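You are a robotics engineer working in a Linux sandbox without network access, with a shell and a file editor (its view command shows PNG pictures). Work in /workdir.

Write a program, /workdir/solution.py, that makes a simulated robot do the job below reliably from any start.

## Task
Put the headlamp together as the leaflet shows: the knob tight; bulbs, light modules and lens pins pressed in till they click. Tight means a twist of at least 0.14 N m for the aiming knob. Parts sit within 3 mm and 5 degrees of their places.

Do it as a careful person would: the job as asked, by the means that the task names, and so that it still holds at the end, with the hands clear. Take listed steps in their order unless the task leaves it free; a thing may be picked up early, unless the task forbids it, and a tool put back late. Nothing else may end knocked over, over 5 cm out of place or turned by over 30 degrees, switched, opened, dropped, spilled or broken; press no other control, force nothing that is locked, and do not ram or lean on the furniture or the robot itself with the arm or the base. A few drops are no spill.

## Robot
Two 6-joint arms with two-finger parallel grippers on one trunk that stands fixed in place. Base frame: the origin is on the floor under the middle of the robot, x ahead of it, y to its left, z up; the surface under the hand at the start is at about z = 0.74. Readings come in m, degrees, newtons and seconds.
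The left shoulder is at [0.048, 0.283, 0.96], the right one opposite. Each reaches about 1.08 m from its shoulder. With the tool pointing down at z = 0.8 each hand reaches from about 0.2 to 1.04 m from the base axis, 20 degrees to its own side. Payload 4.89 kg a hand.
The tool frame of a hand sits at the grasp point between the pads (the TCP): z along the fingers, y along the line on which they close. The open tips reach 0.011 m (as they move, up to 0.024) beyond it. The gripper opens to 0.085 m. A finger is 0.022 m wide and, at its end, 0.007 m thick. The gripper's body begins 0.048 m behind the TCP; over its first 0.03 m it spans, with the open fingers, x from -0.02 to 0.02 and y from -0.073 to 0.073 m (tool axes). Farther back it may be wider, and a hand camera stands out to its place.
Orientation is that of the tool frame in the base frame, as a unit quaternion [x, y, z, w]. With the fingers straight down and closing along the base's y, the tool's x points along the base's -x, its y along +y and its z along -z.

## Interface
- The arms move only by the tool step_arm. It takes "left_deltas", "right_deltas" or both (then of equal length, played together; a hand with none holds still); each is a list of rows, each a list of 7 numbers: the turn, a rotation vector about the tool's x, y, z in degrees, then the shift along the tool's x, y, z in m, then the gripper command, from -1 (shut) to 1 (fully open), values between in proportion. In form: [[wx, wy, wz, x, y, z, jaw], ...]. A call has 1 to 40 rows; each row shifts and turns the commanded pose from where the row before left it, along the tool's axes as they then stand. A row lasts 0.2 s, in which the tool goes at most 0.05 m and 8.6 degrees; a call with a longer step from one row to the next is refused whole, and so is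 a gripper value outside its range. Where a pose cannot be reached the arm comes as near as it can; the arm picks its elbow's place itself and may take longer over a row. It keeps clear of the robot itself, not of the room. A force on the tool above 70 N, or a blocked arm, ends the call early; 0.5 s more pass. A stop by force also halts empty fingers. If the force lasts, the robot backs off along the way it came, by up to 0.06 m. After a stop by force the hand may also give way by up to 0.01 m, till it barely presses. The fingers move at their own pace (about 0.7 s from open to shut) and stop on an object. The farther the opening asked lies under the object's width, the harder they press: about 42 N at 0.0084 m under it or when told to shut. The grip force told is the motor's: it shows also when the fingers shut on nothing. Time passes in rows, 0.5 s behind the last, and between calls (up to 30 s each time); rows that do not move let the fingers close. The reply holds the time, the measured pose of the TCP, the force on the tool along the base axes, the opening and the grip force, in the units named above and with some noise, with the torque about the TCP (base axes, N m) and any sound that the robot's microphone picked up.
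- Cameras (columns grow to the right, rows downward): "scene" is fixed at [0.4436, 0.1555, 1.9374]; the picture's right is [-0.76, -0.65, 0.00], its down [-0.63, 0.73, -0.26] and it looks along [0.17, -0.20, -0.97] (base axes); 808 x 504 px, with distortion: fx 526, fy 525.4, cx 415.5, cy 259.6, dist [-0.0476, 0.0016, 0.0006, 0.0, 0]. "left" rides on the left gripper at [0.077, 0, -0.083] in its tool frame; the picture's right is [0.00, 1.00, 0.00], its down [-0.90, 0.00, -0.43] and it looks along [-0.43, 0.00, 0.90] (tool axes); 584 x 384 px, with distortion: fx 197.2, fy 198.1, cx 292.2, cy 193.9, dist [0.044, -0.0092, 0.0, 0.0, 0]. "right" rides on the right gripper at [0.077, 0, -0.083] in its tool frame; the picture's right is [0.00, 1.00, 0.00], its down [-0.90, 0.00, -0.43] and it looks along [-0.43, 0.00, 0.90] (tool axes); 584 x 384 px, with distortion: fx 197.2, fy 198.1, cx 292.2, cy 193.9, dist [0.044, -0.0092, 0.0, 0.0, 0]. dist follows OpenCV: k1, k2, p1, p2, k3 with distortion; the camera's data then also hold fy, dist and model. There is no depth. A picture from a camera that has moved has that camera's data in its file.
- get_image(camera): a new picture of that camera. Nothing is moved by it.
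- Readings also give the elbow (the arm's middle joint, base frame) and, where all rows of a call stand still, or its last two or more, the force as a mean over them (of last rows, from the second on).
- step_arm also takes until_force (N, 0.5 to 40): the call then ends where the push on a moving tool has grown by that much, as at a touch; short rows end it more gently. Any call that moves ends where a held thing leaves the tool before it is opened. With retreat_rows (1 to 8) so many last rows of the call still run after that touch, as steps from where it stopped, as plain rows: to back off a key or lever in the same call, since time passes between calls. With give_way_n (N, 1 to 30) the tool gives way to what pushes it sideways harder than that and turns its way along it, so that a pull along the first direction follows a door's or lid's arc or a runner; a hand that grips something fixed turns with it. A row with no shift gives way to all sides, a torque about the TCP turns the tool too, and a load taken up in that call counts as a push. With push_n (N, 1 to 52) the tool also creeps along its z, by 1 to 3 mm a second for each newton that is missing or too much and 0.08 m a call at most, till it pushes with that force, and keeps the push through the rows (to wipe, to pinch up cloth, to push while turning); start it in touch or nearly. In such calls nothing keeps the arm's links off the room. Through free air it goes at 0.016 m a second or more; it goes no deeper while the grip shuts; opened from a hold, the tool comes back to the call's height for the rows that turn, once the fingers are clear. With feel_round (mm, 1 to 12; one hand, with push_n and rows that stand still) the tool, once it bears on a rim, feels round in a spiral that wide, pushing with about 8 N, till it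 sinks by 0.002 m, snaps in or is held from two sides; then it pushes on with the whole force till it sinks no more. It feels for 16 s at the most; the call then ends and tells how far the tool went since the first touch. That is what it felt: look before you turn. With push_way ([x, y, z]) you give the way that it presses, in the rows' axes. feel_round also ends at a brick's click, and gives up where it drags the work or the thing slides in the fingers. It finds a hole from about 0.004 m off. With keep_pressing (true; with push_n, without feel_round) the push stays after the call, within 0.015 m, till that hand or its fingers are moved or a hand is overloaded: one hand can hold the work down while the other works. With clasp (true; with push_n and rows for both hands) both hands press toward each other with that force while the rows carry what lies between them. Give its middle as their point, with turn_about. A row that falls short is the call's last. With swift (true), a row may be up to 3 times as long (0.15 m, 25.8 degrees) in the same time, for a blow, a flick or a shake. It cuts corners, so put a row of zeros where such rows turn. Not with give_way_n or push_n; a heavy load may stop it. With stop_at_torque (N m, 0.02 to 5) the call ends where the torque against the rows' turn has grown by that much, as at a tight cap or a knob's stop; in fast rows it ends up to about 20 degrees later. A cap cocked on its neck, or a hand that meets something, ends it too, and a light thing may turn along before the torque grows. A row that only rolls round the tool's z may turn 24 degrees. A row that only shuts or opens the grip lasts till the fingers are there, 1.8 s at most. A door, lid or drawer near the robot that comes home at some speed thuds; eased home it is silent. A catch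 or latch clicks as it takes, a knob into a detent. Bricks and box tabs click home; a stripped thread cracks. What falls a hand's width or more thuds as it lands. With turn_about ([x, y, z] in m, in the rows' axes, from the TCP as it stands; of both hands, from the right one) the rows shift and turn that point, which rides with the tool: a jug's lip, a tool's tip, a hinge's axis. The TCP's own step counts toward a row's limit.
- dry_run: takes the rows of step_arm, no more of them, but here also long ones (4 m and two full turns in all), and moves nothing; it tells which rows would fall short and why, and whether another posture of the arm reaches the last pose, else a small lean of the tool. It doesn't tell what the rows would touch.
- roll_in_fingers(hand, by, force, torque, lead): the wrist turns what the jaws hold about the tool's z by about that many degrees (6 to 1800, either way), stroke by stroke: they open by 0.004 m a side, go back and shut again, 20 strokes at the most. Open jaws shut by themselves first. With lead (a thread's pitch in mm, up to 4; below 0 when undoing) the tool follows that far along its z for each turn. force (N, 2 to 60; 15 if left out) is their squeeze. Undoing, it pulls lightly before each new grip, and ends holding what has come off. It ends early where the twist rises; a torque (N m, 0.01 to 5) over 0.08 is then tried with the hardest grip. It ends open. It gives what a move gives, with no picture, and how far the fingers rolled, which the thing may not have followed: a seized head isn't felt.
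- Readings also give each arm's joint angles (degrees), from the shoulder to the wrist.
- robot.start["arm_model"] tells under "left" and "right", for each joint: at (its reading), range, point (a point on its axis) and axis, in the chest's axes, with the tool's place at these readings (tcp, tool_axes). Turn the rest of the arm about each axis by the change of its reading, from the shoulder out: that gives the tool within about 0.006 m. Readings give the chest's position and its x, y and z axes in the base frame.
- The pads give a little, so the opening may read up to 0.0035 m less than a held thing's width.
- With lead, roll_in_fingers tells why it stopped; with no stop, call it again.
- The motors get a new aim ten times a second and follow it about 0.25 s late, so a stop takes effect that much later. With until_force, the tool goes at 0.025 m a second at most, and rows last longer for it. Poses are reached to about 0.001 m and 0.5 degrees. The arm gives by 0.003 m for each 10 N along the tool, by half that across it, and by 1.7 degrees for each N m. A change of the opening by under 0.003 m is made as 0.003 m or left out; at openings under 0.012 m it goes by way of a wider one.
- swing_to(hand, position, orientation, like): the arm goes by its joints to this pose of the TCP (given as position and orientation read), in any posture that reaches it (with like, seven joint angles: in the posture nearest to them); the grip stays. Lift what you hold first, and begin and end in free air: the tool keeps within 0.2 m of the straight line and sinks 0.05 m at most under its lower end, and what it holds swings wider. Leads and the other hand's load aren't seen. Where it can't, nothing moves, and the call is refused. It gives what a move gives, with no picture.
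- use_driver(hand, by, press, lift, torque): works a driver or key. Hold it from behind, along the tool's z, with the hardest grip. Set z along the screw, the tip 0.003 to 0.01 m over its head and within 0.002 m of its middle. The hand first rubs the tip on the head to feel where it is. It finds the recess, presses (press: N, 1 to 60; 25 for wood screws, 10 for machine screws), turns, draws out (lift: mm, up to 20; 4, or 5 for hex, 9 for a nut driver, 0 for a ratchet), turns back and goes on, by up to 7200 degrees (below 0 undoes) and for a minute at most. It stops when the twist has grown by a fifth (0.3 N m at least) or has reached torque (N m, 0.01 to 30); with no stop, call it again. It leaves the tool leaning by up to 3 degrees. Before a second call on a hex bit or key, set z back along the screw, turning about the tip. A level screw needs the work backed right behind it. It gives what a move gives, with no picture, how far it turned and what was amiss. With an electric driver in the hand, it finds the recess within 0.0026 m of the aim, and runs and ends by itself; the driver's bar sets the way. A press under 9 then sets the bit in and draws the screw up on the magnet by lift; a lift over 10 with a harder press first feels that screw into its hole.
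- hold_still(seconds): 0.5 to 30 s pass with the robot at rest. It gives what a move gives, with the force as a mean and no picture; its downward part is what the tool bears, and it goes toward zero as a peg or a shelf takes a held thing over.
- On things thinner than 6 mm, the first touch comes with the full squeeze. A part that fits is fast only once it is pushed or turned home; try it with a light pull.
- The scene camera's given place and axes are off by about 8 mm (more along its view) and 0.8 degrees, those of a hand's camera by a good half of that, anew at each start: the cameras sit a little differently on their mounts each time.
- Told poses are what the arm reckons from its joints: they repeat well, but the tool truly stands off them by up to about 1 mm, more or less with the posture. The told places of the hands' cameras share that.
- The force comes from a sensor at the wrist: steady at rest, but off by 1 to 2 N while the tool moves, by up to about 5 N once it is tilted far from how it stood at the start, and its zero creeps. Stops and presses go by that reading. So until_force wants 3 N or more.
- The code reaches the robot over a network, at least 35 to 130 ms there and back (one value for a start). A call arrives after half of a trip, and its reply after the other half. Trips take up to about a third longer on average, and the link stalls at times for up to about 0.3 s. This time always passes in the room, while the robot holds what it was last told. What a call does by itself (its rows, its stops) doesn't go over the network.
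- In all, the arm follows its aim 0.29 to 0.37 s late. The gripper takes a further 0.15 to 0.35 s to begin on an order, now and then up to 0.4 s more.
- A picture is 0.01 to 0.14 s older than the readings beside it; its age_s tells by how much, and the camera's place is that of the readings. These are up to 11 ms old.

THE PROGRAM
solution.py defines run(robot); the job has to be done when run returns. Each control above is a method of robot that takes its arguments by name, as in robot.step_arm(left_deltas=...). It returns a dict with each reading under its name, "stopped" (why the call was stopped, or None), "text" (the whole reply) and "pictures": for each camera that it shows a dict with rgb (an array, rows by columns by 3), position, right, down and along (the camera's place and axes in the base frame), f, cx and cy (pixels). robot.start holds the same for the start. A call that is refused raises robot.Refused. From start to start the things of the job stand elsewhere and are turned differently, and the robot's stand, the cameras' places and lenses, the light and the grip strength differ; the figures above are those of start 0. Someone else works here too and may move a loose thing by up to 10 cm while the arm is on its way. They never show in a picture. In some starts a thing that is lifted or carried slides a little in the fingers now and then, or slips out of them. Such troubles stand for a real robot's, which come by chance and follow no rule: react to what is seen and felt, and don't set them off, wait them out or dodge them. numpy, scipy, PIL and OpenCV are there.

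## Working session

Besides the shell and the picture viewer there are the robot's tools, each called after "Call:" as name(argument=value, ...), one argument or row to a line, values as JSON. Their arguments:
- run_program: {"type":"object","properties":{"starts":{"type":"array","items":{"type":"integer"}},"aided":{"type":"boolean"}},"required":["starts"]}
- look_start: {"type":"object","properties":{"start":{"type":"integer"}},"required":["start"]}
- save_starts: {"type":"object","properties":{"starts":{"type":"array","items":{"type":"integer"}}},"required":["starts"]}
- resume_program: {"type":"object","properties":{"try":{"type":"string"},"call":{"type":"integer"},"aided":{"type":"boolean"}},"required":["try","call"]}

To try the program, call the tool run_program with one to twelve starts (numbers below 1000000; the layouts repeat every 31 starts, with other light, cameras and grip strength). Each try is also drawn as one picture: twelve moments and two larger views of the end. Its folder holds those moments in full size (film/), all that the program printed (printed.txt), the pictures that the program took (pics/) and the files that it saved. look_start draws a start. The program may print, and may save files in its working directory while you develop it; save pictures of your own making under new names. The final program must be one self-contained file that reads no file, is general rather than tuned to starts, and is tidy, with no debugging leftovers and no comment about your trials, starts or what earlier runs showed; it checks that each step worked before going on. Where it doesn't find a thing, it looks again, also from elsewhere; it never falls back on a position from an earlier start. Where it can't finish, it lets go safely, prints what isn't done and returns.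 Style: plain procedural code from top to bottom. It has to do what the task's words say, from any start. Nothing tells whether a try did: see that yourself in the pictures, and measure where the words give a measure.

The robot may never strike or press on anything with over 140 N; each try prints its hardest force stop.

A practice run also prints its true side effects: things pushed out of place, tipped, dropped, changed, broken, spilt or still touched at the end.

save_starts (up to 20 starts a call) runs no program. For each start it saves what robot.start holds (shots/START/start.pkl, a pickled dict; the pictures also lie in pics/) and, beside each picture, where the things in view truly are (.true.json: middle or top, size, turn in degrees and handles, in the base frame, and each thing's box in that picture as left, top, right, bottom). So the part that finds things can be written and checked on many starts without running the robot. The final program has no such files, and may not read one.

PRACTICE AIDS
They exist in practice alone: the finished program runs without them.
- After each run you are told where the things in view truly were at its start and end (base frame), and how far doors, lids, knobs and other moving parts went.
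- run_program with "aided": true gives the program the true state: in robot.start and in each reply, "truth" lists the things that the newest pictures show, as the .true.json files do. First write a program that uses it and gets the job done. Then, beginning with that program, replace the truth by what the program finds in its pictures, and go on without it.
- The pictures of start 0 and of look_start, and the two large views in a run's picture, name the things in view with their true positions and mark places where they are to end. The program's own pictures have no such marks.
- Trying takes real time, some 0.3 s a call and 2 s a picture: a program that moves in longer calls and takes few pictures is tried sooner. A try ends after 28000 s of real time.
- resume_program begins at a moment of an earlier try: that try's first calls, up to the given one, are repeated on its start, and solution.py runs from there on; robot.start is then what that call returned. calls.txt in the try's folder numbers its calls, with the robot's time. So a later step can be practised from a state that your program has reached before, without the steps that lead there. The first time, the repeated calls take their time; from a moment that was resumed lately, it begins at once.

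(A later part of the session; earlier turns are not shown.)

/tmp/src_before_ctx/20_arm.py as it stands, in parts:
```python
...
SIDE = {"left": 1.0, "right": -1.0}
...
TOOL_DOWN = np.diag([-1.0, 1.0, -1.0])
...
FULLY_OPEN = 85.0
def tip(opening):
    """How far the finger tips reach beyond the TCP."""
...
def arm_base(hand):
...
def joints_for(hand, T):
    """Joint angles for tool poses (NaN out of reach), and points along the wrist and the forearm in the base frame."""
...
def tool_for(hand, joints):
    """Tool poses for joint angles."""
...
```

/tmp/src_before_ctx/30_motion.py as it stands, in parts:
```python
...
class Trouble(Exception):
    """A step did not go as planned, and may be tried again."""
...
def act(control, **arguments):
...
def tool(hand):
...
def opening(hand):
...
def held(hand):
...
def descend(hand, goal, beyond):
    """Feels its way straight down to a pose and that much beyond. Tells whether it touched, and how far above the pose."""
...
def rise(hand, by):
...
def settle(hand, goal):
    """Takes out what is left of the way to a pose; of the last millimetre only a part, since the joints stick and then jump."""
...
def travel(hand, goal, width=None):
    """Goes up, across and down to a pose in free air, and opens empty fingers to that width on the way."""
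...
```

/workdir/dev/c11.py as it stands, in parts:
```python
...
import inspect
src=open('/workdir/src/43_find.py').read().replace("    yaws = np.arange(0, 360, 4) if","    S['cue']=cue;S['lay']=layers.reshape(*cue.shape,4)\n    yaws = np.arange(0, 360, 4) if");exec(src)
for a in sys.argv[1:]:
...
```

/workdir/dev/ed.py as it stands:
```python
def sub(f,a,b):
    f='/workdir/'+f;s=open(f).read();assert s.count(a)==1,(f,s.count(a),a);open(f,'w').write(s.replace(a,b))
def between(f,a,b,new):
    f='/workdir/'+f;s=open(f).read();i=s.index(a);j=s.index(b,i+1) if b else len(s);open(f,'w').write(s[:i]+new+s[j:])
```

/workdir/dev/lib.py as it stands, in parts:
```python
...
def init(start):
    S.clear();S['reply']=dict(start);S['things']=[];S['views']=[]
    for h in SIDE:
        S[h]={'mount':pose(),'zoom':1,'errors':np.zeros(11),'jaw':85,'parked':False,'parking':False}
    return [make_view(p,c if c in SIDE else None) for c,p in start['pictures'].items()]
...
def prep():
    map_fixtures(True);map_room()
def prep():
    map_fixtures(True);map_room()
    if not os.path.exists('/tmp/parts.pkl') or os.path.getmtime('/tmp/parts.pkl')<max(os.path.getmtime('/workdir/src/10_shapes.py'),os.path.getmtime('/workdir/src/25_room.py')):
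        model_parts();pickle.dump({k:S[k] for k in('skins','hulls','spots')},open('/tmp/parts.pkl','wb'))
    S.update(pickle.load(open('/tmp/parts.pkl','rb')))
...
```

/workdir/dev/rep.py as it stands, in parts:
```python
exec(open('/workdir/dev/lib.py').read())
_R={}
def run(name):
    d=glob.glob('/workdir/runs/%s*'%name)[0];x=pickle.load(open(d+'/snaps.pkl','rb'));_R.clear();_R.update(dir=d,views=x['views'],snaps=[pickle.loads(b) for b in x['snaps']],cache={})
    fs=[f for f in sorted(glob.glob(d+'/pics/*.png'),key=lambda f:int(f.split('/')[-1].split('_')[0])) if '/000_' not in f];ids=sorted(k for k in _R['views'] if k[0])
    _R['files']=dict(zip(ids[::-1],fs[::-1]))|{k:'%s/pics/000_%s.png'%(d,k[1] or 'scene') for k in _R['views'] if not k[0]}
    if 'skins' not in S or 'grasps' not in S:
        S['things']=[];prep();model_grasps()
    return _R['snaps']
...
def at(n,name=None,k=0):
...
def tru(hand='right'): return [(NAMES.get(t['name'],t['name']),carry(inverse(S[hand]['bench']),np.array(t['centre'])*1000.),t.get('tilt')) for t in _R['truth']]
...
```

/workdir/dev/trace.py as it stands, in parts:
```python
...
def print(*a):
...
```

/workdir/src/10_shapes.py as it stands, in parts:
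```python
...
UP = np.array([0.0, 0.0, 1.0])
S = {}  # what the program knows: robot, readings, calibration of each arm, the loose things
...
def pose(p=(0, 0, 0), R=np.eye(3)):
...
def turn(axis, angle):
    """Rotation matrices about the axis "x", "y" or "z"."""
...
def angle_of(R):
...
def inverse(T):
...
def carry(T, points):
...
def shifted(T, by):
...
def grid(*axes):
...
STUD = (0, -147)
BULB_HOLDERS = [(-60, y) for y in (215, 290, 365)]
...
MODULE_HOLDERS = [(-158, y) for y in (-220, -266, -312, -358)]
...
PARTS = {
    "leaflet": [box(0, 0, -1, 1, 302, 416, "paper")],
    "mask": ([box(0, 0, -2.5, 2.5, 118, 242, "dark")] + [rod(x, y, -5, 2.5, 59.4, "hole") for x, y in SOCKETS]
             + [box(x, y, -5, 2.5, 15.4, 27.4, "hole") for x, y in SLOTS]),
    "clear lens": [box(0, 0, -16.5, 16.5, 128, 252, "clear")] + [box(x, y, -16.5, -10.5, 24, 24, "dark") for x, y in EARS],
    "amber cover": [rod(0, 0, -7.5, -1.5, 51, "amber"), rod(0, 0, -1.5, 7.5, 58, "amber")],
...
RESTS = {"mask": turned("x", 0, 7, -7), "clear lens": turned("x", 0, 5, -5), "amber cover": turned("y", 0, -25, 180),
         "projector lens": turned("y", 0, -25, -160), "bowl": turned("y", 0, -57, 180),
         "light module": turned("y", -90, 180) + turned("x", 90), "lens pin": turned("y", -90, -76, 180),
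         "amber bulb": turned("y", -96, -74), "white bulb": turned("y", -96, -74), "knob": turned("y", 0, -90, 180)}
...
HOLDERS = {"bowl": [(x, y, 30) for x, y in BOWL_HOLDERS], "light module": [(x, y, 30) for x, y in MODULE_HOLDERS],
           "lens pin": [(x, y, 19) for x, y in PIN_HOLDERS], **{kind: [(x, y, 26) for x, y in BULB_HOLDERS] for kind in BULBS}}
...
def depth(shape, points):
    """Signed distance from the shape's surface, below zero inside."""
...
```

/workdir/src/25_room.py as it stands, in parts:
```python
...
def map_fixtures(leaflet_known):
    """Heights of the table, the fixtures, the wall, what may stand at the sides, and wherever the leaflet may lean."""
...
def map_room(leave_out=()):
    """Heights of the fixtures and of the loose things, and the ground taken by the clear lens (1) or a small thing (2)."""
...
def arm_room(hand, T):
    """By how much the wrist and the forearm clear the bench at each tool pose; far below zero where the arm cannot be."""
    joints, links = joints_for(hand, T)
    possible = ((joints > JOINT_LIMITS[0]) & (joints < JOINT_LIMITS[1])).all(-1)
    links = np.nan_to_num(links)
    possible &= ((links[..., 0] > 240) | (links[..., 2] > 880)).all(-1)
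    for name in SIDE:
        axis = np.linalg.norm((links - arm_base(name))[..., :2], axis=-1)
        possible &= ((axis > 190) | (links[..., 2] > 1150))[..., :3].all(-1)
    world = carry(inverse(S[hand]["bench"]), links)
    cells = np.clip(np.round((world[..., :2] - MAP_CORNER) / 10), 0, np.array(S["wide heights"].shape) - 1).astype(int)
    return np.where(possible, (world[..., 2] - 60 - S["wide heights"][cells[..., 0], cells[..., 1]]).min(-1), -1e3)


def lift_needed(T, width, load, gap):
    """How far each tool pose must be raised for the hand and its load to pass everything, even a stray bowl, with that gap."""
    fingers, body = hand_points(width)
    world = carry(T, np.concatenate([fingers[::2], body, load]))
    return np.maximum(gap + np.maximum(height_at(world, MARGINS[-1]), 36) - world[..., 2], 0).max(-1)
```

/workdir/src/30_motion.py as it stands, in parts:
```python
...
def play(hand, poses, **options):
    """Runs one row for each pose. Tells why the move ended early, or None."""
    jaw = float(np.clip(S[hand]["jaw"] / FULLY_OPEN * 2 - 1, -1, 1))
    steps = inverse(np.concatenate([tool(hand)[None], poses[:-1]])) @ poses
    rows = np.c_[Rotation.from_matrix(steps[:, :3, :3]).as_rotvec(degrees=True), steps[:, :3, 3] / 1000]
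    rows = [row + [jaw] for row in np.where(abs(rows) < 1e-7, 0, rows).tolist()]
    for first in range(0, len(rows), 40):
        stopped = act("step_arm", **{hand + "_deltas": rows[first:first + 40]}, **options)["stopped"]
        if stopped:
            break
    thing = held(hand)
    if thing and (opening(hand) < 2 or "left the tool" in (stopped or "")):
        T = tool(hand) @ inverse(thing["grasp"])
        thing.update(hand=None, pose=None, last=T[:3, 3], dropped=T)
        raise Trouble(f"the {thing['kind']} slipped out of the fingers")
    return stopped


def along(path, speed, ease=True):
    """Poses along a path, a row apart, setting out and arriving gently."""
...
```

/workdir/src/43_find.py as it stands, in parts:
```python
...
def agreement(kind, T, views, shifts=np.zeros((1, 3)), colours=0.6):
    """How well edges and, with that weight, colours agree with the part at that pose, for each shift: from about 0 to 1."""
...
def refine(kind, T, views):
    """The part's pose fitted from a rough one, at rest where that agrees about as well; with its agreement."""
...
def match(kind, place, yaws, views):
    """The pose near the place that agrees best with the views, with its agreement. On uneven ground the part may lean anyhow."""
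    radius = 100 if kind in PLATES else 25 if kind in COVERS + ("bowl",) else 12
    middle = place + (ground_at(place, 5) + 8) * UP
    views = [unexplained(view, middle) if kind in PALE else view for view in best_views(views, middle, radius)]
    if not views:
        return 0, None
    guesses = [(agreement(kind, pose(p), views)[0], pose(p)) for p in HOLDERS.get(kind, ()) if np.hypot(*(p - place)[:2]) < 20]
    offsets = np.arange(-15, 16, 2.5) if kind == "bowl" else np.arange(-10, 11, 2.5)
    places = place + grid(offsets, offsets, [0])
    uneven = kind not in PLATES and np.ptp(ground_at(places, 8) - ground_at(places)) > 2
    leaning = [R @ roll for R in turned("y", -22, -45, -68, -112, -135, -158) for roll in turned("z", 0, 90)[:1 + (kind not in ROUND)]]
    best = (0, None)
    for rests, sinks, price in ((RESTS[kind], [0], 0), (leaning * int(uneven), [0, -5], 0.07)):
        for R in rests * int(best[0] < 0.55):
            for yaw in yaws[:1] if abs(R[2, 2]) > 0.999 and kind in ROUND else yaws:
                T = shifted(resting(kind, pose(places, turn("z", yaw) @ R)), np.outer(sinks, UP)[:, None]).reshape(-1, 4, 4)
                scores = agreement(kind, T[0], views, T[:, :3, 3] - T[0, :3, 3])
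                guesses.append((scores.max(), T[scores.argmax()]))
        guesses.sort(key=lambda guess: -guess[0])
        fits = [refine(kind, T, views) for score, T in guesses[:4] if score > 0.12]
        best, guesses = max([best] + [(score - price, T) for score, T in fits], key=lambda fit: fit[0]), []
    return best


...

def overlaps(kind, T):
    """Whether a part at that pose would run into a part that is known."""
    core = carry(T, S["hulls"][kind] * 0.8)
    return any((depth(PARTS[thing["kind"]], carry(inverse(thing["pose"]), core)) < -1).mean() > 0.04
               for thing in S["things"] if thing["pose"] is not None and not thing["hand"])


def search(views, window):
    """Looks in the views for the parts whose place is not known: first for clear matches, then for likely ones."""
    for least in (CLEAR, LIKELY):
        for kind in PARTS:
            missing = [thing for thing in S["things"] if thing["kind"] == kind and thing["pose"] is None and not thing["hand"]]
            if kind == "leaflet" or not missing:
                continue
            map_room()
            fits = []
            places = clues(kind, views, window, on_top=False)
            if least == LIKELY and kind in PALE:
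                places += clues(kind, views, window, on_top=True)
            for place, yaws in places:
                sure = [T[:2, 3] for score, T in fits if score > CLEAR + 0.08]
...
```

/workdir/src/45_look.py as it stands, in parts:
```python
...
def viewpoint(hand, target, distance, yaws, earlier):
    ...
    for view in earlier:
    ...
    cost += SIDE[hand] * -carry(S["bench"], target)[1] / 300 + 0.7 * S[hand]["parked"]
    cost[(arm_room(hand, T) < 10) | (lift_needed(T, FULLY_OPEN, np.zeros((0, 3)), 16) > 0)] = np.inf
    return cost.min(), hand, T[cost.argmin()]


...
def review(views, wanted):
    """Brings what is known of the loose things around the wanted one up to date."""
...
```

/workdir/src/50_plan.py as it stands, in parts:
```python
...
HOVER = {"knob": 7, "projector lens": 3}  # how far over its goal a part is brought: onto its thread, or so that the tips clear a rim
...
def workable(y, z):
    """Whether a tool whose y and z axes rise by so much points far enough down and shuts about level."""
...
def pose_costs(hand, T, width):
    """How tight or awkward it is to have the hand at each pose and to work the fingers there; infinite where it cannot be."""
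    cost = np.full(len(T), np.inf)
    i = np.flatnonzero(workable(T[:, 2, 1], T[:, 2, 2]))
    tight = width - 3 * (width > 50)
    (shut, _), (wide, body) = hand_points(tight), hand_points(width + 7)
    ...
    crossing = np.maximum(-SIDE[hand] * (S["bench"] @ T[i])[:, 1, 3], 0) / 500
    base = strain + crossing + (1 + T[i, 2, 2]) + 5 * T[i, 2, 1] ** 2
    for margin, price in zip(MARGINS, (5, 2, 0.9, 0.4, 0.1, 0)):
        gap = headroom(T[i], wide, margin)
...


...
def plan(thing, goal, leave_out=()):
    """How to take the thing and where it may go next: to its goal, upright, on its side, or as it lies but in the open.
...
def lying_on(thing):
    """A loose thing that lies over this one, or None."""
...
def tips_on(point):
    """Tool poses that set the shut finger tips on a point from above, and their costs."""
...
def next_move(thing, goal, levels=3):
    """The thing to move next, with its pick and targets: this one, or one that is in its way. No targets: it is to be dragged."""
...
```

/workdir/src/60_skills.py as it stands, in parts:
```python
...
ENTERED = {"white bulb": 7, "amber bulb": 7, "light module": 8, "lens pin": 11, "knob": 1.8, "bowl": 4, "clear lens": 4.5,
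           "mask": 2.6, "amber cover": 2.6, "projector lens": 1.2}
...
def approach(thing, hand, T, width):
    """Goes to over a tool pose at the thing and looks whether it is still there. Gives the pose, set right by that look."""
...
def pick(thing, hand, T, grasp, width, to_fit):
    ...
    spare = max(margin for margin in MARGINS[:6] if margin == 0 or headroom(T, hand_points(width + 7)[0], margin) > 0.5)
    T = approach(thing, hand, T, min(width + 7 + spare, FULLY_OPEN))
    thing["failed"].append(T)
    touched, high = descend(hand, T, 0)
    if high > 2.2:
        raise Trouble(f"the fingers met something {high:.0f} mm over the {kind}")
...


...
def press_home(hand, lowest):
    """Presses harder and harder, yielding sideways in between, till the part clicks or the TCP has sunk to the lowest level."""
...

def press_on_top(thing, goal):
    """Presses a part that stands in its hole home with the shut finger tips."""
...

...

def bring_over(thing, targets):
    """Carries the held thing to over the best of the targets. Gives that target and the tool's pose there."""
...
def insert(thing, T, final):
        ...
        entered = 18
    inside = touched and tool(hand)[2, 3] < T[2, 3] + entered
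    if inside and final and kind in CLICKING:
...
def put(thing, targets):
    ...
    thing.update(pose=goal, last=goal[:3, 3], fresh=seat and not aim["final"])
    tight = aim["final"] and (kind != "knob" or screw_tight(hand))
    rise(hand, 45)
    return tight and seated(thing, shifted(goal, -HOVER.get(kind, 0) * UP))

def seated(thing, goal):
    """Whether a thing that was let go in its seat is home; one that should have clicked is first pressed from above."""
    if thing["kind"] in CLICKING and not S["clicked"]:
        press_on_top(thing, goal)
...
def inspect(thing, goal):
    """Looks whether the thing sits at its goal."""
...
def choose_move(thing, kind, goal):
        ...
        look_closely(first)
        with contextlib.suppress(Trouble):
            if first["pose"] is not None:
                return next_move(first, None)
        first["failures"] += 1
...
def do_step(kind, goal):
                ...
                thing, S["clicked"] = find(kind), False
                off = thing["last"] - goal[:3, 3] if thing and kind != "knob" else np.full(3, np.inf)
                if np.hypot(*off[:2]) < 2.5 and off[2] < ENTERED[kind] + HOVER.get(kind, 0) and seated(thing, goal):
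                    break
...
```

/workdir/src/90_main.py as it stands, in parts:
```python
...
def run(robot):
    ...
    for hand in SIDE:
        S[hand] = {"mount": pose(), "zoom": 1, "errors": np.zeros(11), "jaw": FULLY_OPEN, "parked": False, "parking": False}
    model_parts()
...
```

```bash
cd /workdir && cat src/20_arm.py && grep -h "out of reach" runs/0{17,18,19,20,21,22}_*/trace.txt | sed -E 's/.*\(row [0-9]+: ([^;]*);.*/\1/' | sort | uniq -c; grep -c "out of reach" runs/0{20,21,22}_*/trace.txt | grep -v ":0"; cat > /tmp/a.py <<'E'
exec(open('dev/rep.py').read())
import tracemalloc
sn=run('022_start42')
print(sn[-1]['n'],sn[-1]['name'])
a=at(sn[-1]['n'] if sn[-1]['name']=='next_move' else [s for s in sn if s['name']=='next_move'][-1]['n'],'next_move')
t=S['things'][9];t['fresh']=True
for th,g in ((t,pose([17,0,46])),(S['things'][10],pose([17,0,46])),(S['things'][15],pose([76,70,63]))):
    tracemalloc.start();t0=time.time();r=next_move(th,g);print(th['kind'],r[1][0],tracemalloc.get_traced_memory()[1]/1e6,time.time()-t0);tracemalloc.stop()
import resource;print(resource.getrusage(0).ru_maxrss/1e3)
E
python3 /tmp/a.py
```

```text
# ---------------------------------------------------------------- the arms

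SIDE = {"left": 1.0, "right": -1.0}
OTHER = {"left": "right", "right": "left"}
JOINT_LIMITS = np.array([[-165, -85, 12, -60, 20, -170], [165, 105, 158, 265, 160, 170]])
TOOL_DOWN = np.diag([-1.0, 1.0, -1.0])
CAMERA_MOUNT = pose([77, 0, -83.3], turn("y", -25.5) @ turn("z", 90))
FULLY_OPEN = 85.0


def tip(opening):
    """How far the finger tips reach beyond the TCP."""
    return np.sqrt(57.5 ** 2 - (opening / 2 - 5.5) ** 2) - 33


def arm_base(hand):
    return np.array([60, 420 * SIDE[hand], 960])


def joints_for(hand, T):
    """Joint angles for tool poses (NaN out of reach), and points along the wrist and the forearm in the base frame."""
    T, side = S[hand]["bench"] @ T, SIDE[hand]
    x, y, z, p = (T[..., :3, i] for i in range(4))
    wrist = p - 242 * z - arm_base(hand)
    with np.errstate(invalid="ignore"):
        heading = np.arctan2(wrist[..., 1], wrist[..., 0]) + side * np.arcsin(134 / np.hypot(wrist[..., 0], wrist[..., 1]))
        ahead = np.stack([np.cos(heading), np.sin(heading), 0 * heading], -1)
        across = np.cross(UP, ahead)
        link = unit(np.cross(z, across))
        knuckle = wrist - 100 * link
        out, high = (knuckle * ahead).sum(-1), knuckle[..., 2]
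        bend = np.arccos((out ** 2 + high ** 2 - 425 ** 2 - 392 ** 2) / (2 * 425 * 392))
        lean = np.arctan2(out, high) - np.arctan2(392 * np.sin(bend), 425 + 392 * np.cos(bend))
        angles = [-side * heading, lean, bend, lean + bend + np.arctan2(link[..., 2], (link * ahead).sum(-1)),
                  np.arccos(-side * (z * across).sum(-1)), -side * np.arctan2((y * link).sum(-1), -(x * link).sum(-1))]
    elbow = 425 * (np.sin(lean)[..., None] * ahead + np.cos(lean)[..., None] * UP)
    forearm = knuckle + 127 * side * across
    links = [wrist + 55 * z, wrist, knuckle, (knuckle + forearm) / 2, forearm, (3 * forearm + elbow) / 4, (forearm + elbow) / 2]
    return np.degrees(np.stack(angles, -1)), np.stack(links, -2) + arm_base(hand)


def tool_for(hand, joints):
    """Tool poses for joint angles."""
    side = SIDE[hand]
    q = np.radians(joints).T[..., None]
    ahead = np.cos(q[0]) * [1, 0, 0] - side * np.sin(q[0]) * np.array([0, 1, 0])
    across = np.cross(UP, ahead)
    link = np.cos(q[3] - q[1] - q[2]) * ahead + np.sin(q[3] - q[1] - q[2]) * UP
    z = -side * np.cos(q[4]) * across + np.sin(q[4]) * np.cross(across, link)
    x = -np.cos(q[5]) * link + side * np.sin(q[5]) * np.cross(z, link)
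    p = (arm_base(hand) + (425 * np.sin(q[1]) + 392 * np.sin(q[1] + q[2])) * ahead - 134 * side * across
         + (425 * np.cos(q[1]) + 392 * np.cos(q[1] + q[2])) * UP + 100 * link + 242 * z)
    return inverse(S[hand]["bench"]) @ pose(p, np.stack([x, np.cross(z, x), z], -1))


@functools.lru_cache(64)
def hand_points(opening):
    """Points on the fingers and points on the rest of the hand, in the tool frame."""
    y, z = opening / 2, tip(opening)
    fingers = np.concatenate([grid([-11, -5.5, 0, 5.5, 11], [y, y + 3.5, y + 7], [z]),
                              grid([-11, 11], [y, y + 7], z - np.array([4, 8, 13, 19, 27, 36])),
                              grid([-8, 0, 8], [y + 13], z - np.array([6, 12, 20, 30])),
                              grid([-15, -5, 5, 15], [y + 1, y + 9, y + 18], [z - 38]),
                              grid([-16, 0, 16], [y + 26], [z - 43]), grid([-16, -5, 5, 16], [y + 34], [z - 47])])
    ring = turn("z", np.arange(0, 180, 22.5)) @ np.array([38, 0, 0])
    body = np.concatenate([grid([-20, 20], [y + 7], [z - 46]), grid([-20, 20], [y / 2 + 10], [z / 2 - 60]),
                           grid([-12, 0, 12], [0.75 * y + 40], [z - 56]), grid([-7, 7], [y / 2 + 50], [z - 65]),
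                           grid([-7, 7], [67], [z - 90]),
                           grid([-15, 15], [0, 18], [-48]), grid([66, 82, 98], [0, 15], [-84, -112]), grid([50], [6], [-105]),
                           grid([-56, -35], [0, 18], [-83, -120])] + [ring + [0, 0, level] for level in (-98, -125, -155)])
    return [np.concatenate([points, points * [1, -1, 1]]) for points in (fingers, body)]


     42 joint 6 at its end (1 is at the shoulder)
     24 the arm would meet the other arm
runs/021_start16/trace.txt:6
runs/022_start33/trace.txt:27
runs/022_start42/trace.txt:3
runs/022_start43/trace.txt:6
runs/022_start53/trace.txt:3
runs/022_start56/trace.txt:6
509 inspectTraceback (most recent call last):
  File "/workdir/src/30_motion.py", line 17, in act
    S["reply"] = getattr(S["robot"], control)(**arguments)
                         ~^^^^^^^^^
KeyError: 'robot'

During handling of the above exception, another exception occurred:

Traceback (most recent call last):
  File "/tmp/a.py", line 8, in <module>
    tracemalloc.start();t0=time.time();r=next_move(th,g);print(th['kind'],r[1][0],tracemalloc.get_traced_memory()[1]/1e6,time.time()-t0);tracemalloc.stop()
                                         ~~~~~~~~~^^^^^^
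  File "/workdir/src/50_plan.py", line 298, in next_move
    look_closely(blocker)
    ~~~~~~~~~~~~^^^^^^^^^
  File "/workdir/src/45_look.py", line 93, in look_closely
    views = look(S["hands"], target, distance)
  File "/workdir/src/45_look.py", line 37, in look
    travel(hand, T, FULLY_OPEN)
    ~~~~~~^^^^^^^^^^^^^^^^^^^^^
  File "/workdir/src/30_motion.py", line 139, in travel
    park(OTHER[hand])
    ~~~~^^^^^^^^^^^^^
  File "/workdir/src/30_motion.py", line 160, in park
    travel(hand, tool_for(hand, np.array([[-60.0, -10, 112, 102, 90, -30]]))[0])
    ~~~~~~^^^^^^^^^^^^^^^^^^^^^^^^^^^^^^^^^^^^^^^^^^^^^^^^^^^^^^^^^^^^^^^^^^^^^^
  File "/workdir/src/30_motion.py", line 150, in travel
    stopped = play(hand, along(np.concatenate([tool(hand)[None], path[1:]]), 30 if loaded else 42))
  File "/workdir/src/30_motion.py", line 53, in play
    stopped = act("step_arm", **{hand + "_deltas": rows[first:first + 40]}, **options)["stopped"]
              ~~~^^^^^^^^^^^^^^^^^^^^^^^^^^^^^^^^^^^^^^^^^^^^^^^^^^^^^^^^^^^^^^^^^^^^^
  File "/workdir/src/30_motion.py", line 18, in act
    except S["robot"].Refused as refusal:
           ~^^^^^^^^^
KeyError: 'robot'
```

```bash
cd /workdir && grep -n "bowl#" runs/022_start42/trace.txt | cut -c1-160 | head; cat > /tmp/a.py <<'E'
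exec(open('dev/rep.py').read())
import tracemalloc
sn=run('022_start42')
a=at(509,'inspect')
S['things'][8].update(done=True,hand=None,pose=pose([17,74,46]))
for i in (8,9,10): print(S['things'][i]['pose'].round(2)[:3].tolist())
t=S['things'][9];t['fresh']=True
o=lying_on(t);print(o and o['kind'])
for th,g in ((t,pose([17,0,46])),(S['things'][10],pose([17,0,46])),(S['things'][15],pose([76,70,63]))):
    tracemalloc.start();t0=time.time();r=plan(th,g);print(th['kind'],r[0][0],tracemalloc.get_traced_memory()[1]/1e6,time.time()-t0);tracemalloc.stop()
import resource;print(resource.getrusage(0).ru_maxrss/1e3)
E
python3 /tmp/a.py; grep -h -B3 "joint 6 at its end" runs/022_start56/trace.txt runs/022_start53/trace.txt | cut -c1-250 | head -12
```

```text
51:        bowl#8 [118.4   8.   17.9] t0 y1 s0.68 <err [ 0.5 -0.1 -0.1] tilt 0>
52:        bowl#9 [  3.8 444.7  17.9] t0 y-1 s0.55 <err [ 0.  -0.4 -0.1] tilt 0>
53:        bowl#10 [  3.8 445.8  17.9] t0 y1 s0.51 <err [-0.1  0.7 -0.1] tilt 0>
812: 490 1056.2 1234  > review bowl#8 [118.4   8.   17.9] t0 y1 s0.68 <err [ 0.5 -0.1 -0.1] tilt 0>
813: 490 1056.2 1235  < review bowl#8 [118.2   8.   17.9] t0 y1 s0.69 <err [ 0.3 -0.2 -0.1] tilt 0>
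814: 490 1056.2 1235  > next_move bowl#8 [118.2   8.   17.9] t0 y1 s0.69 <err [ 0.3 -0.2 -0.1] tilt 0>
816: 490 1056.2 1235  > pick bowl#8 [118.2   8.   17.9] t0 y1 s0.69 <err [ 0.3 -0.2 -0.1] tilt 0>
831: 502 1080.7 1256  < pick bowl#8 [118.2   7.9  17.8] t0 y1 s0.69 <err [  0.3  -0.2 -11.2] tilt 0>
853: 513 1097.7 1276   < inspect True bowl#8 [17. 74. 46.] t0 y0 s0.69 <err [ 0.1 -0.1 -0. ] tilt 0>
854: 513 1097.7 1276  < put True bowl#8 [17. 74. 46.] t0 y0 s0.69 <err [ 0.1 -0.1 -0. ] tilt 0>
[[1.0, 0.0, 0.0, 17.0], [0.0, 1.0, 0.0, 74.0], [0.0, 0.0, 1.0, 46.0]]
[[1.0, 0.02, 0.0, 3.84], [-0.02, 1.0, -0.0, 444.67], [-0.0, 0.0, 1.0, 17.92]]
[[1.0, -0.02, -0.0, 3.75], [0.02, 1.0, 0.0, 445.79], [0.0, -0.0, 1.0, 17.94]]
None
bowl inf 164.447305 5.98497200012207
bowl 5.85296804570536 124.843516 0.667471170425415
lens pin 6.290174510824817 110.572614 1.1200618743896484
343.948
  85  203.2  336   . r 1 -> [   0.2 -146.6   89.9] lean 0.3 w32.3 F [-0.3 -0.3 -0.1] 
  86  204.1  337   . r 1 -> [   0.2 -146.7   89.9] lean 0.3 w32.3 F [ 0.4 -0.3  0.1] 
  87  225.1  357   . r {'by': 360, 'force': 15, 'torque': 0.2, 'lead': 0.3} -> [   0.2 -146.    89.3] lean 0.3 w38.4 F [ 0.2 -0.2 -0.1]  fingers rolled: 360.0
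  88  227.8  359   . r 25 -> [   1.  -147.1   89.7] lean 0.3 w38.4 F [ 0.3  0.1 -0.3]  right hand out of reach, approached as far as the arm can: row 10 (row 10: joint 6 at its end (1 is at the shoulder); short by 0.001 m and 7.0 degrees)
  89  229.0  360   . r 17 -> [   1.2 -149.4   89.2] lean 0.6 w38.4 F [0.3 0.1 0.3]  right hand out of reach, approached as far as the arm can: row 2 (row 2: joint 6 at its end (1 is at the shoulder); short by 0.001 m and 5.0 degrees)
  90  230.1  360   . r 17 -> [   1.8 -151.3   89.3] lean 0.6 w38.4 F [0.1 0.1 0. ]  right hand out of reach, approached as far as the arm can: row 2 (row 2: joint 6 at its end (1 is at the shoulder); short by 0.001 m and 5.0 degrees)
--
  93  273.3  401   . r 1 -> [   0.1 -146.1   89.5] lean 0.3 w38.9 F [ 0.6 -0.1  0.3] 
  94  274.2  402   . r 1 -> [   0.1 -147.4   90.2] lean 0.4 w38.9 F [ 0.1  0.2 -0.1] 
  95  295.9  425   . r {'by': 360, 'force': 15, 'torque': 0.2, 'lead': 0.3} -> [   0.3 -145.7   89.8] lean 0.4 w38.4 F [0.6 0.  0.1]  fingers rolled: 360.0
  96  298.7  427   . r 25 -> [   0.7 -147.4   90.2] lean 0.3 w38.4 F [ 0.6 -0.2  0.1]  right hand out of reach, approached as far as the arm can: row 10 (row 10: joint 6 at its end (1 is at the shoulder); short by 0.001 m and 7.0 degrees)
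  97  299.8  428   . r 17 -> [   0.5 -148.5   89.7] lean 0.4 w38.4 F [0.8 0.3 0. ]  right hand out of reach, approached as far as the arm can: row 2 (row 2: joint 6 at its end (1 is at the shoulder); short by 0.001 m and 5.0 degrees)
```

```bash
cd /workdir && W=150 bash dev/tr.sh 022_start56 78 112 v | grep -v "^.* > \|< "; cat > /tmp/a.py <<'E'
exec(open('dev/rep.py').read())
sn=run('022_start33')
for n in (726,848):
    at(n,'review')
    r=S['reply']
    print(n,{k:np.round(v,1) for k,v in r.items() if 'joint' in k})
th,h,T,g,w,f=at(840,'pick')
for P in (shifted(T,42*UP),pose([-264.1,-106.2,91.2],T[:3,:3]),T):
    j,l=joints_for('left',P);print(j.round(),l.round().tolist(),np.linalg.norm((l-arm_base('right'))[:,:2],axis=1).round())
th,h,T,g,w,f=at(713,'pick')
for P in (shifted(T,42*UP),shifted(T,19*UP),T):
    j,l=joints_for('left',P);print(j.round(),l.round().tolist(),np.linalg.norm((l-arm_base('right'))[:,:2],axis=1).round())
P=tool_for('right',np.array([[-60.0,-10,112,102,90,-30]]))[0];print(joints_for('right',P)[1].round().tolist())
E
python3 /tmp/a.py
```

```text
78 . r 4 -> [-253. -424.2 78. ] lean 0.3 w25.6 F [-0.2 -0.1 -0.1] 
79 . r 15 -> [ 0.6 -147.1 103.6] lean 0.3 w25.6 F [ 0. -0.1 -0.3] 
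80 . r 1 -> [ 0.5 -147.2 103.8] lean 0.3 w25.6 F [-0.1 -0.3 -0.2] 
81 . r 1 -> [ 0.4 -147.2 103.9] lean 0.5 w25.6 F [ 0.1 -0.1 -0.1] 
82 . r 1 -> [ -0.4 -146.5 103.7] lean 0.3 w25.6 F [ 0.3 -0.3 0. ] 
83 . r {'n': 13, 'until_force': 4.5} -> [ 0.2 -146.9 83.7] lean 0.4 w25.6 F [ 0.7 -0.1 -0.1] TOUCH's line, as far along as the tool got
84 . r 1 -> [ -0.8 -147.6 83.9] lean 0.5 w32.3 F [ 0.2 -0.1 0. ] 
85 . r 1 -> [ 0.2 -146.6 89.9] lean 0.3 w32.3 F [-0.3 -0.3 -0.1] 
86 . r 1 -> [ 0.2 -146.7 89.9] lean 0.3 w32.3 F [ 0.4 -0.3 0.1] 
87 . r {'by': 360, 'force': 15, 'torque': 0.2, 'lead': 0.3} -> [ 0.2 -146. 89.3] lean 0.3 w38.4 F [ 0.2 -0.2 -0.1] fingers rolled: 360.0
88 . r 25 -> [ 1. -147.1 89.7] lean 0.3 w38.4 F [ 0.3 0.1 -0.3] right hand out of reach, approached as far as the arm can: row 10 (row 10: joint 6 at 
89 . r 17 -> [ 1.2 -149.4 89.2] lean 0.6 w38.4 F [0.3 0.1 0.3] right hand out of reach, approached as far as the arm can: row 2 (row 2: joint 6 at its
90 . r 17 -> [ 1.8 -151.3 89.3] lean 0.6 w38.4 F [0.1 0.1 0. ] right hand out of reach, approached as far as the arm can: row 2 (row 2: joint 6 at its
91 . r {'by': 360, 'force': 15, 'torque': 0.2, 'lead': 0.3} -> [ 0.2 -146.4 89.7] lean 1.4 w38.9 F [ 0.4 -0.3 -0.3] fingers rolled: 360.0
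92 . r 10 -> [ 0.2 -146.1 89.6] lean 0.4 w38.9 F [ 0.4 0.2 -0.1] 
93 . r 1 -> [ 0.1 -146.1 89.5] lean 0.3 w38.9 F [ 0.6 -0.1 0.3] 
94 . r 1 -> [ 0.1 -147.4 90.2] lean 0.4 w38.9 F [ 0.1 0.2 -0.1] 
95 . r {'by': 360, 'force': 15, 'torque': 0.2, 'lead': 0.3} -> [ 0.3 -145.7 89.8] lean 0.4 w38.4 F [0.6 0. 0.1] fingers rolled: 360.0
96 . r 25 -> [ 0.7 -147.4 90.2] lean 0.3 w38.4 F [ 0.6 -0.2 0.1] right hand out of reach, approached as far as the arm can: row 10 (row 10: joint 6 at
97 . r 17 -> [ 0.5 -148.5 89.7] lean 0.4 w38.4 F [0.8 0.3 0. ] right hand out of reach, approached as far as the arm can: row 2 (row 2: joint 6 at its
98 . r 17 -> [ 1.3 -150.5 89.7] lean 0.5 w38.4 F [ 0.7 0.3 -0.2] right hand out of reach, approached as far as the arm can: row 2 (row 2: joint 6 at i
99 . r {'by': 360, 'force': 15, 'torque': 0.2, 'lead': 0.3} -> [ 0.6 -146.2 89.7] lean 0.8 w38.9 F [0.5 0. 0.1] fingers rolled: 360.0
100 . r 10 -> [ -0.3 -146.8 89.7] lean 0.4 w38.9 F [ 0.4 -0.4 0.3] 
101 . r 1 -> [ -0.3 -146.7 89.8] lean 0.2 w38.9 F [ 0.3 -0.6 0.4] 
102 . r 1 -> [ 0.2 -147.2 89.8] lean 0.3 w38.9 F [ 0.4 -0.2 0.1] 
103 . r {'by': 360, 'force': 15, 'torque': 0.2, 'lead': 0.3} -> [ 0.5 -146.1 89.2] lean 0.4 w38.4 F [ 0.1 0.1 -0.5] fingers rolled: 360.0
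104 . r 25 -> [ -0. -146. 89.2] lean 0.3 w38.4 F [ 0.4 -0.7 0.1] 
105 . r 1 -> [ -0. -146. 89.2] lean 0.3 w38.4 F [ 0.2 -0.8 -0.1] 
106 . r 1 -> [ 0.6 -146.9 90.5] lean 0.5 w38.4 F [ 0.3 -0.4 -0.2] 
107 . r {'by': 360, 'force': 15, 'torque': 0.2, 'lead': 0.3} -> [ 0.2 -146.1 90. ] lean 0.3 w38.9 F [0.8 0. 0.3] the twist at the wrist rose to the to
108 . r 6 -> [ 0.3 -146. 135.1] lean 0.3 w38.9 F [ 0.4 -0.5 0.4] 
109 . r 4 -> [ 28. -195.6 139.7] lean 0.3 w85.3 F [0.3 0.1 0.4] 
111 . r 7 -> [ -0.1 -147.5 158.2] lean 35.0 w85.3 F [-0.6 -1.4 0.2] 
726 {'left_joint angles': array([-59.8,  -9.7,   0. , 112.1, 102.2,  90.3, -29.9]), 'right_joint angles': array([ 29.8,  13.8,   0. , 143.5, 176.8, 119.6,  54.5]), "right joints allow a turn about the tool's z of": array([ 120., -230.])}
848 {'left_joint angles': array([-59.9,  -9.7,   0. , 112. , 102.2,  89.9, -30.2]), 'right_joint angles': array([ 29.7,  13.5,   0. , 143.6, 176.7, 119.4,  54.3]), "right joints allow a turn about the tool's z of": array([ 120., -230.])}
[ 65.  48.  84. 134. 135. -92.] [[272.0, -262.0, 942.0], [236.0, -278.0, 981.0], [194.0, -187.0, 979.0], [251.0, -160.0, 979.0], [309.0, -133.0, 979.0], [280.0, -67.0, 1045.0], [251.0, -1.0, 1111.0]] [264. 226. 269. 323. 380. 416. 461.]
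[ 63.  40.  98. 142. 135. -95.] [[270.0, -190.0, 963.0], [234.0, -205.0, 1002.0], [188.0, -117.0, 996.0], [245.0, -87.0, 996.0], [301.0, -58.0, 996.0], [272.0, 1.0, 1068.0], [243.0, 60.0, 1141.0]] [312. 277. 329. 380. 435. 472. 514.]
[ 65.  52.  84. 138. 135. -92.] [[272.0, -262.0, 900.0], [236.0, -278.0, 939.0], [194.0, -187.0, 937.0], [251.0, -160.0, 937.0], [309.0, -133.0, 937.0], [282.0, -71.0, 1008.0], [255.0, -9.0, 1078.0]] [264. 226. 269. 323. 380. 413. 455.]
[ 61.  44.  85. 133. 120.  84.] [[308.0, -246.0, 972.0], [283.0, -257.0, 1019.0], [235.0, -170.0, 1014.0], [290.0, -139.0, 1014.0], [346.0, -108.0, 1014.0], [310.0, -41.0, 1076.0], [275.0, 26.0, 1139.0]] [303. 276. 305. 363. 423. 454. 495.]
[ 61.  47.  85. 135. 120.  84.] [[308.0, -246.0, 949.0], [283.0, -257.0, 996.0], [235.0, -170.0, 991.0], [290.0, -139.0, 991.0], [346.0, -108.0, 991.0], [312.0, -43.0, 1056.0], [278.0, 21.0, 1122.0]] [303. 276. 305. 363. 423. 453. 492.]
[ 61.  48.  86. 137. 120.  84.] [[308.0, -246.0, 930.0], [283.0, -257.0, 977.0], [235.0, -170.0, 972.0], [290.0, -139.0, 972.0], [346.0, -108.0, 972.0], [313.0, -45.0, 1040.0], [280.0, 18.0, 1107.0]] [303. 276. 305. 363. 423. 452. 490.]
[[381.0, -708.0, 1242.0], [381.0, -708.0, 1297.0], [331.0, -621.0, 1297.0], [276.0, -653.0, 1297.0], [221.0, -685.0, 1297.0], [171.0, -603.0, 1317.0], [122.0, -520.0, 1338.0]]
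```

```bash
cd /workdir && cat > /tmp/e.py <<'E'
exec(open('dev/ed.py').read())
# overlap
between('src/43_find.py','def overlaps','def search','''def overlaps(kind, T):
    """Whether a part at that pose would run into a part that is known, or lie in one of its own kind."""
    core = carry(T, S["hulls"][kind] * 0.8)
    for thing in S["things"]:
        if thing["pose"] is not None and not thing["hand"]:
            shape = [body for body in PARTS[thing["kind"]] if body[-1] != "hole" or thing["kind"] != kind]
            if (depth(shape, carry(inverse(thing["pose"]), core)) < -1).mean() > 0.04:
                return True
    return False


''')
# pins in any hole
sub('src/43_find.py','''    guesses = [(agreement(kind, pose(p), views)[0], pose(p)) for p in HOLDERS.get(kind, ()) if np.hypot(*(p - place)[:2]) < 20]
''','''    best, guesses = (0, None), []
    for hole in HOLDERS.get(kind, []) + [(x, y, 19) for x, y in MODULE_HOLDERS + BULB_HOLDERS] * (kind == "lens pin"):
        if np.hypot(*(hole - place)[:2]) < 20:
            shifts = grid(np.arange(-4, 5), np.arange(-4, 5), [0])
            T = pose(hole + shifts[agreement(kind, pose(hole), views, shifts).argmax()])
            best = max(best, refine(kind, T, views), key=lambda fit: fit[0])
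''')
sub('src/43_find.py','''    best = (0, None)
    for rests, sinks, price in ((RESTS[kind], [0], 0), (leaning * int(uneven), [0, -5], 0.07)):
        for R in rests * int(best[0] < 0.55):
''','''    for rests, sinks, price in ((RESTS[kind], [0], 0), (leaning * int(uneven), [0, -5], 0.07)):
        for R in rests * int(price == 0 or best[0] < 0.55):
''')
# other arm's shoulder
sub('src/25_room.py','''    for name in SIDE:
        axis = np.linalg.norm((links - arm_base(name))[..., :2], axis=-1)
        possible &= ((axis > 190) | (links[..., 2] > 1150))[..., :3].all(-1)
''','''    own, other = (np.linalg.norm(links[..., :3, :2] - p, axis=-1) for p in (arm_base(hand)[:2], [150, -368 * SIDE[hand]]))
    possible &= (((own > 190) | (links[..., :3, 2] > 1150)) & (other > 215)).all(-1)
''')
sub('src/25_room.py','''def lift_needed(''','''def tried_in_vain(hand, T):
    """Whether each tool pose has the wrist about where the arm could not get before."""
    wrists = np.reshape(S[hand]["unreached"], (-1, 4, 4)) @ [0, 0, -242, 1]
    return (np.linalg.norm(((T @ [0, 0, -242, 1])[:, None] - wrists) / [60, 60, 120, 1], axis=-1) < 1).any(1)


def lift_needed(''')
sub('src/30_motion.py','''        if stopped:
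            break
    thing = held(hand)
''','''        if stopped or "out of reach" in S["reply"]["text"]:
            break
    thing, short = held(hand), inverse(tool(hand)) @ poses[-1]
''')
sub('src/30_motion.py','''slipped out of the fingers")
''','''slipped out of the fingers")
    if not stopped and "out of reach" in S["reply"]["text"] and max(np.linalg.norm(short[:3, 3]), angle_of(short[:3, :3])) > 4:
        S[hand]["unreached"].append(poses[-1])
        raise Trouble(f"the {hand} arm cannot reach its pose")
''')
sub('src/90_main.py','''"parking": False}''','''"parking": False,
                   "unreached": []}''')
sub('src/45_look.py','''    cost[(arm_room(hand, T) < 10) | (''','''    cost[(arm_room(hand, T) < 10) | tried_in_vain(hand, T) | (''')
sub('src/50_plan.py','''    cost = np.full(len(T), np.inf)
    i = np.flatnonzero(workable(T[:, 2, 1], T[:, 2, 2]))
''','''    if len(T) > 5000:
        return np.concatenate([pose_costs(hand, part, width) for part in np.array_split(T, len(T) // 4000 + 1)])
    cost = np.full(len(T), np.inf)
    i = np.flatnonzero(workable(T[:, 2, 1], T[:, 2, 2]))
''')
sub('src/50_plan.py','''    base = strain + crossing + (1 + T[i, 2, 2]) + 5 * T[i, 2, 1] ** 2
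''','''    base = strain + crossing + (1 + T[i, 2, 2]) + 5 * T[i, 2, 1] ** 2 + 12 * tried_in_vain(hand, T[i])
''')
# knob
between('src/60_skills.py','def press_on_top','def bring_over','''def reach_for(thing, tools, cost, width):
    """Brings the handier hand down to the best of the tool poses at a thing in its seat. Gives that hand and pose."""
    map_room([thing])
    costs = np.array([pose_costs(hand, tools, max(width - 7, 0)) + cost + 3 * S[hand]["parked"] for hand in S["hands"]])
    if costs.min() == np.inf:
        raise Trouble(f"no hand gets at the {thing['kind']}")
    hand, T = S["hands"][costs.min(1).argmin()], tools[costs.min(0).argmin()]
    travel(hand, shifted(T, 28 * UP), width)
    settle(hand, shifted(T, 28 * UP))
    descend(hand, T, 0)
    return hand, T


def press_on_top(thing, goal):
    """Presses a part that stands in its hole home with the shut finger tips."""
    hand, T = reach_for(thing, *tips_on(goal[:3, 3] + S["hulls"][thing["kind"]][:, 2].max() * UP), 0)
    press_home(hand, T[2, 3] - 3)
    rise(hand, 30)


def screw_tight(thing):
    """Turns the knob down its stud, with the finger tips just over the housing's rim. Tells after how many turns it came
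    tight; 0 if it did not."""
    place = [*STUD, 67.3 + tip(38)]
    hand, _ = reach_for(thing, pose(place, turn("z", np.arange(0, 360, 15)) @ TOOL_DOWN), 0, 38)
    for turns in range(1, 11):
        settle(hand, pose(place, turn("z", np.degrees(np.arctan2(-tool(hand)[1, 0], -tool(hand)[0, 0]))) @ TOOL_DOWN))
        tight = "torque asked" in (act("roll_in_fingers", hand=hand, by=360, force=15, torque=0.2, lead=0.3)["stopped"] or "")
        S[hand]["jaw"] = opening(hand)
        if tight:
            break
    rise(hand, 45)
    return turns * tight


''')
sub('src/60_skills.py','''    tight = aim["final"] and (kind != "knob" or screw_tight(hand))
    rise(hand, 45)
    return tight and seated(''','''    rise(hand, 45)
    return aim["final"] and seated(''')
sub('src/60_skills.py','''    """Whether a thing that was let go in its seat is home; one that should have clicked is first pressed from above."""
''','''    """Whether a thing that was let go in its seat is home. The knob is first screwed on, and what has not clicked is pressed."""
    if thing["kind"] == "knob":
        turns = screw_tight(thing)
        return turns > 3 or (turns > 0 and inspect(thing, goal))
''')
sub('src/60_skills.py','''if thing and kind != "knob" else np.full(3, np.inf)
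                if np.hypot(*off[:2]) < 2.5 and off[2] < ENTERED[kind] + HOVER.get(kind, 0) and''','''if thing else np.full(3, np.inf)
                if np.hypot(*off[:2]) < 2.5 and off[2] < ENTERED[kind] + 3 * (kind in HOVER) and''')
sub('src/60_skills.py','''    T = approach(thing, hand, T, min(width + 7 + spare, FULLY_OPEN))
    thing["failed"].append(T)
''','''    thing["failed"].append(T)
    T = approach(thing, hand, T, min(width + 7 + spare, FULLY_OPEN))
''')
sub('dev/rep.py',"""    map_fixtures(True);map_room()
    for t in""","""    for h in SIDE: S[h].setdefault('unreached',[])
    map_fixtures(True);map_room()
    for t in""")
sub('dev/lib.py',"""'parking':False}""","""'parking':False,'unreached':[]}""")
E
python3 /tmp/e.py && grep -h "fingers rolled" runs/0{20,21,22}_*/trace.txt -c | tr '\n' ' '; grep -h "inspect False" runs/0{20,21,22}_*/trace.txt | cut -c1-150; cat > /tmp/a.py <<'E'
exec(open('dev/rep.py').read())
sn=run('022_start33')
a=at(713,'next_move');r=next_move(*a);print(r[1][0],r[1][1],r[1][3][:3,3],r[1][4:])
sn=run('022_start43')
for n in (831,835,841):
    v,t=at(n,'review');review(v,t);print(t['pose'][:3].round(2).tolist(),t['score'],[p for k,p,_ in tru() if k=='lens pin' and p[0]<-100])
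r=next_move(t,pose([-76,-70,63]));print(r[1][0],r[1][1],r[1][3][:3,3],r[1][4:])
sn=run('022_start42');v,w=at(33,'search');search(v,w);print([(t['last'].round(),round(t['score'],2)) for t in S['things'] if t['kind']=='bowl'])
E
python3 /tmp/a.py
```

```text
0 0 7 0 0 6 6 6 6 6 6 6 6 6 6 6 6 6  354  783.4 1111   < inspect False lens pin#16 [ 76.8 -67.   63.5] t2 y-0 s0.76 <err [-10.4  52.9  55.6] tilt 90>
 624 1336.4 1606   < inspect False clear lens#14 [ 3.   0.5 79.8] t5 y-0 s0.67 <err [-1.   0.4 -3.2] tilt 4>
 652 1373.7 1644   < inspect False clear lens#14 [-0.  -1.5 79.4] t2 y-0 s0.50 <err [-0.1  0.4  0.4] tilt 2>
 660 1383.0 1655  < inspect False clear lens#14 [-0.3 -1.8 79.2] t2 y-0 s0.55 <err [-0.4  0.1  0.2] tilt 2>
6.9839800489949 right [21.12  0.   19.81] (16, False)
[[0.99, -0.0, 0.14, -157.07], [-0.0, 1.0, 0.02, -219.51], [-0.14, -0.02, 0.99, 17.24]] 0.7739386119976502 [array([-156.62, -219.07,   18.99])]
[[1.0, -0.0, 0.04, -155.83], [0.01, 1.0, -0.02, -218.95], [-0.04, 0.02, 1.0, 17.32]] 0.7765776415164007 [array([-156.62, -219.07,   18.99])]
[[1.0, -0.0, 0.01, -155.28], [0.0, 1.0, -0.06, -218.45], [-0.01, 0.06, 1.0, 16.92]] 0.6965078447820784 [array([-156.62, -219.07,   18.99])]
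0.7518166713617886 right [-5.    0.   29.45] (16, True)
[(array([10000., 10000., 10000.]), 0), (array([10000., 10000., 10000.]), 0), (array([10000., 10000., 10000.]), 0)]
```

```bash
cd /workdir && cat > /tmp/e.py <<'E'
exec(open('dev/ed.py').read())
sub('src/60_skills.py','''        press_on_top(thing, goal)
''','''        with contextlib.suppress(Trouble):
            press_on_top(thing, goal)
''')
sub('dev/rep.py',"dict(zip(ids[::-1],fs[::-1]))","dict(zip(ids,fs) if ids[0][0]<12 else zip(ids[::-1],fs[::-1]))")
E
python3 /tmp/e.py && cat > /tmp/a.py <<'E'
exec(open('dev/rep.py').read())
sn=run('022_start42');v,w=at(33,'search');search(v,w);print([(t['last'].round(),round(t['score'],2)) for t in S['things'] if t['kind']=='bowl'])
S['things'][0]['pose']=pose([0,-147,67]);map_room([S['things'][0]])
for h in SIDE: print(pose_costs(h,pose([*STUD, 67.3 + tip(38)], turn("z", np.arange(0, 360, 15)) @ TOOL_DOWN),31).round(1))
E
python3 /tmp/a.py; W=170 bash dev/tr.sh 022_start56 655 690 | head -20;  W=170 bash dev/tr.sh 022_start53 0 2000 | grep -A4 "pick projector" | head
```

```text
[(array([118.,   8.,  18.]), np.float64(0.68)), (array([  4., 445.,  18.]), np.float64(0.55)), (array([-98., 447.,  20.]), np.float64(0.37))]
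[inf inf inf inf 2.2 0.3 0.2 0.3 2.2 inf inf inf inf inf inf inf 2.2 0.3 0.2 0.3 2.2 inf inf inf]
[inf inf inf inf 2.  0.1 0.  0.1 2.  inf inf inf inf inf inf inf 2.  0.1 0.  0.1 2.  inf inf inf]
656 < descend False -0.0
658 < pick projector lens#11 [-183.8 344.9 31. ] t0 y4 s0.87 <err [ 0. 0.2 -12. ] tilt 0>
658 < best_place [17. 74. 74.] t0 y0 final True tool [13.2 70.8 85.2] t180 y-140
662 < check_grasp g[-6. -0.1 10.8] lean -0.7 <err [0.9 0.2 0.5] tilt 0>
662 < best_place [17. 74. 74.] t0 y0 final True tool [12.5 70.1 84.8] t179 y-140
666 < descend False -2.7
667 ! put the projector lens stopped -2.7 mm over its place
667 < best_place [17. 74. 74.] t0 y0 final True tool [12.5 70.1 84.8] t179 y-140
670 < check_grasp g[-6.3 -0.1 10.8] lean -0.9 <err [ 0.8 0.7 -0.2] tilt 1>
670 < best_place [17. 74. 74.] t0 y0 final True tool [12.3 69.9 84.8] t179 y-140
672 < descend True -2.1
678 < inspect True projector lens#11 [17. 74. 71.] t0 y0 s0.87 <err [0.7 1.2 0. ] tilt 0>
678 < put True projector lens#11 [17. 74. 71.] t0 y0 s0.87 <err [0.7 1.2 0. ] tilt 0>
678 < do_step None
678 > do_step amber cover [ 17. -74. 65.5]
682 < review amber cover#12 [-170.8 225. 25.5] t0 y3 s0.82 <err [-0. 0.3 -0.5] tilt 0>
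682 < next_move amber cover cost 1.6 left g[-5. 0. 19.8] lean -0.0 w58 tool [-166.8 221.8 45.2] t180 y-39; targets [0]
687 < descend False 0.1
627 < pick projector lens#11 [-152.6 160.2 26. ] t16 y-81 s0.79 <err [ -0.3 -0.2 -12.5] tilt 16>
627 < best_place [17. 74. 74.] t0 y0 final True tool [13.2 70.8 85.2] t180 y-140
631 < check_grasp g[-6. -0.1 10.9] lean -0.9 <err [1. 0.6 0.8] tilt 2>
631 < best_place [17. 74. 74.] t0 y0 final True tool [11.9 70.9 84.9] t179 y-150
635 < descend True -1.9
```

```bash
cd /workdir && cat > /tmp/e.py <<'E'
exec(open('dev/ed.py').read())
sub('src/60_skills.py','''    inside = touched and tool''','''    inside = (touched or kind in HOVER) and tool''')
E
python3 /tmp/e.py && bash dev/build.sh
```

```text
built
```

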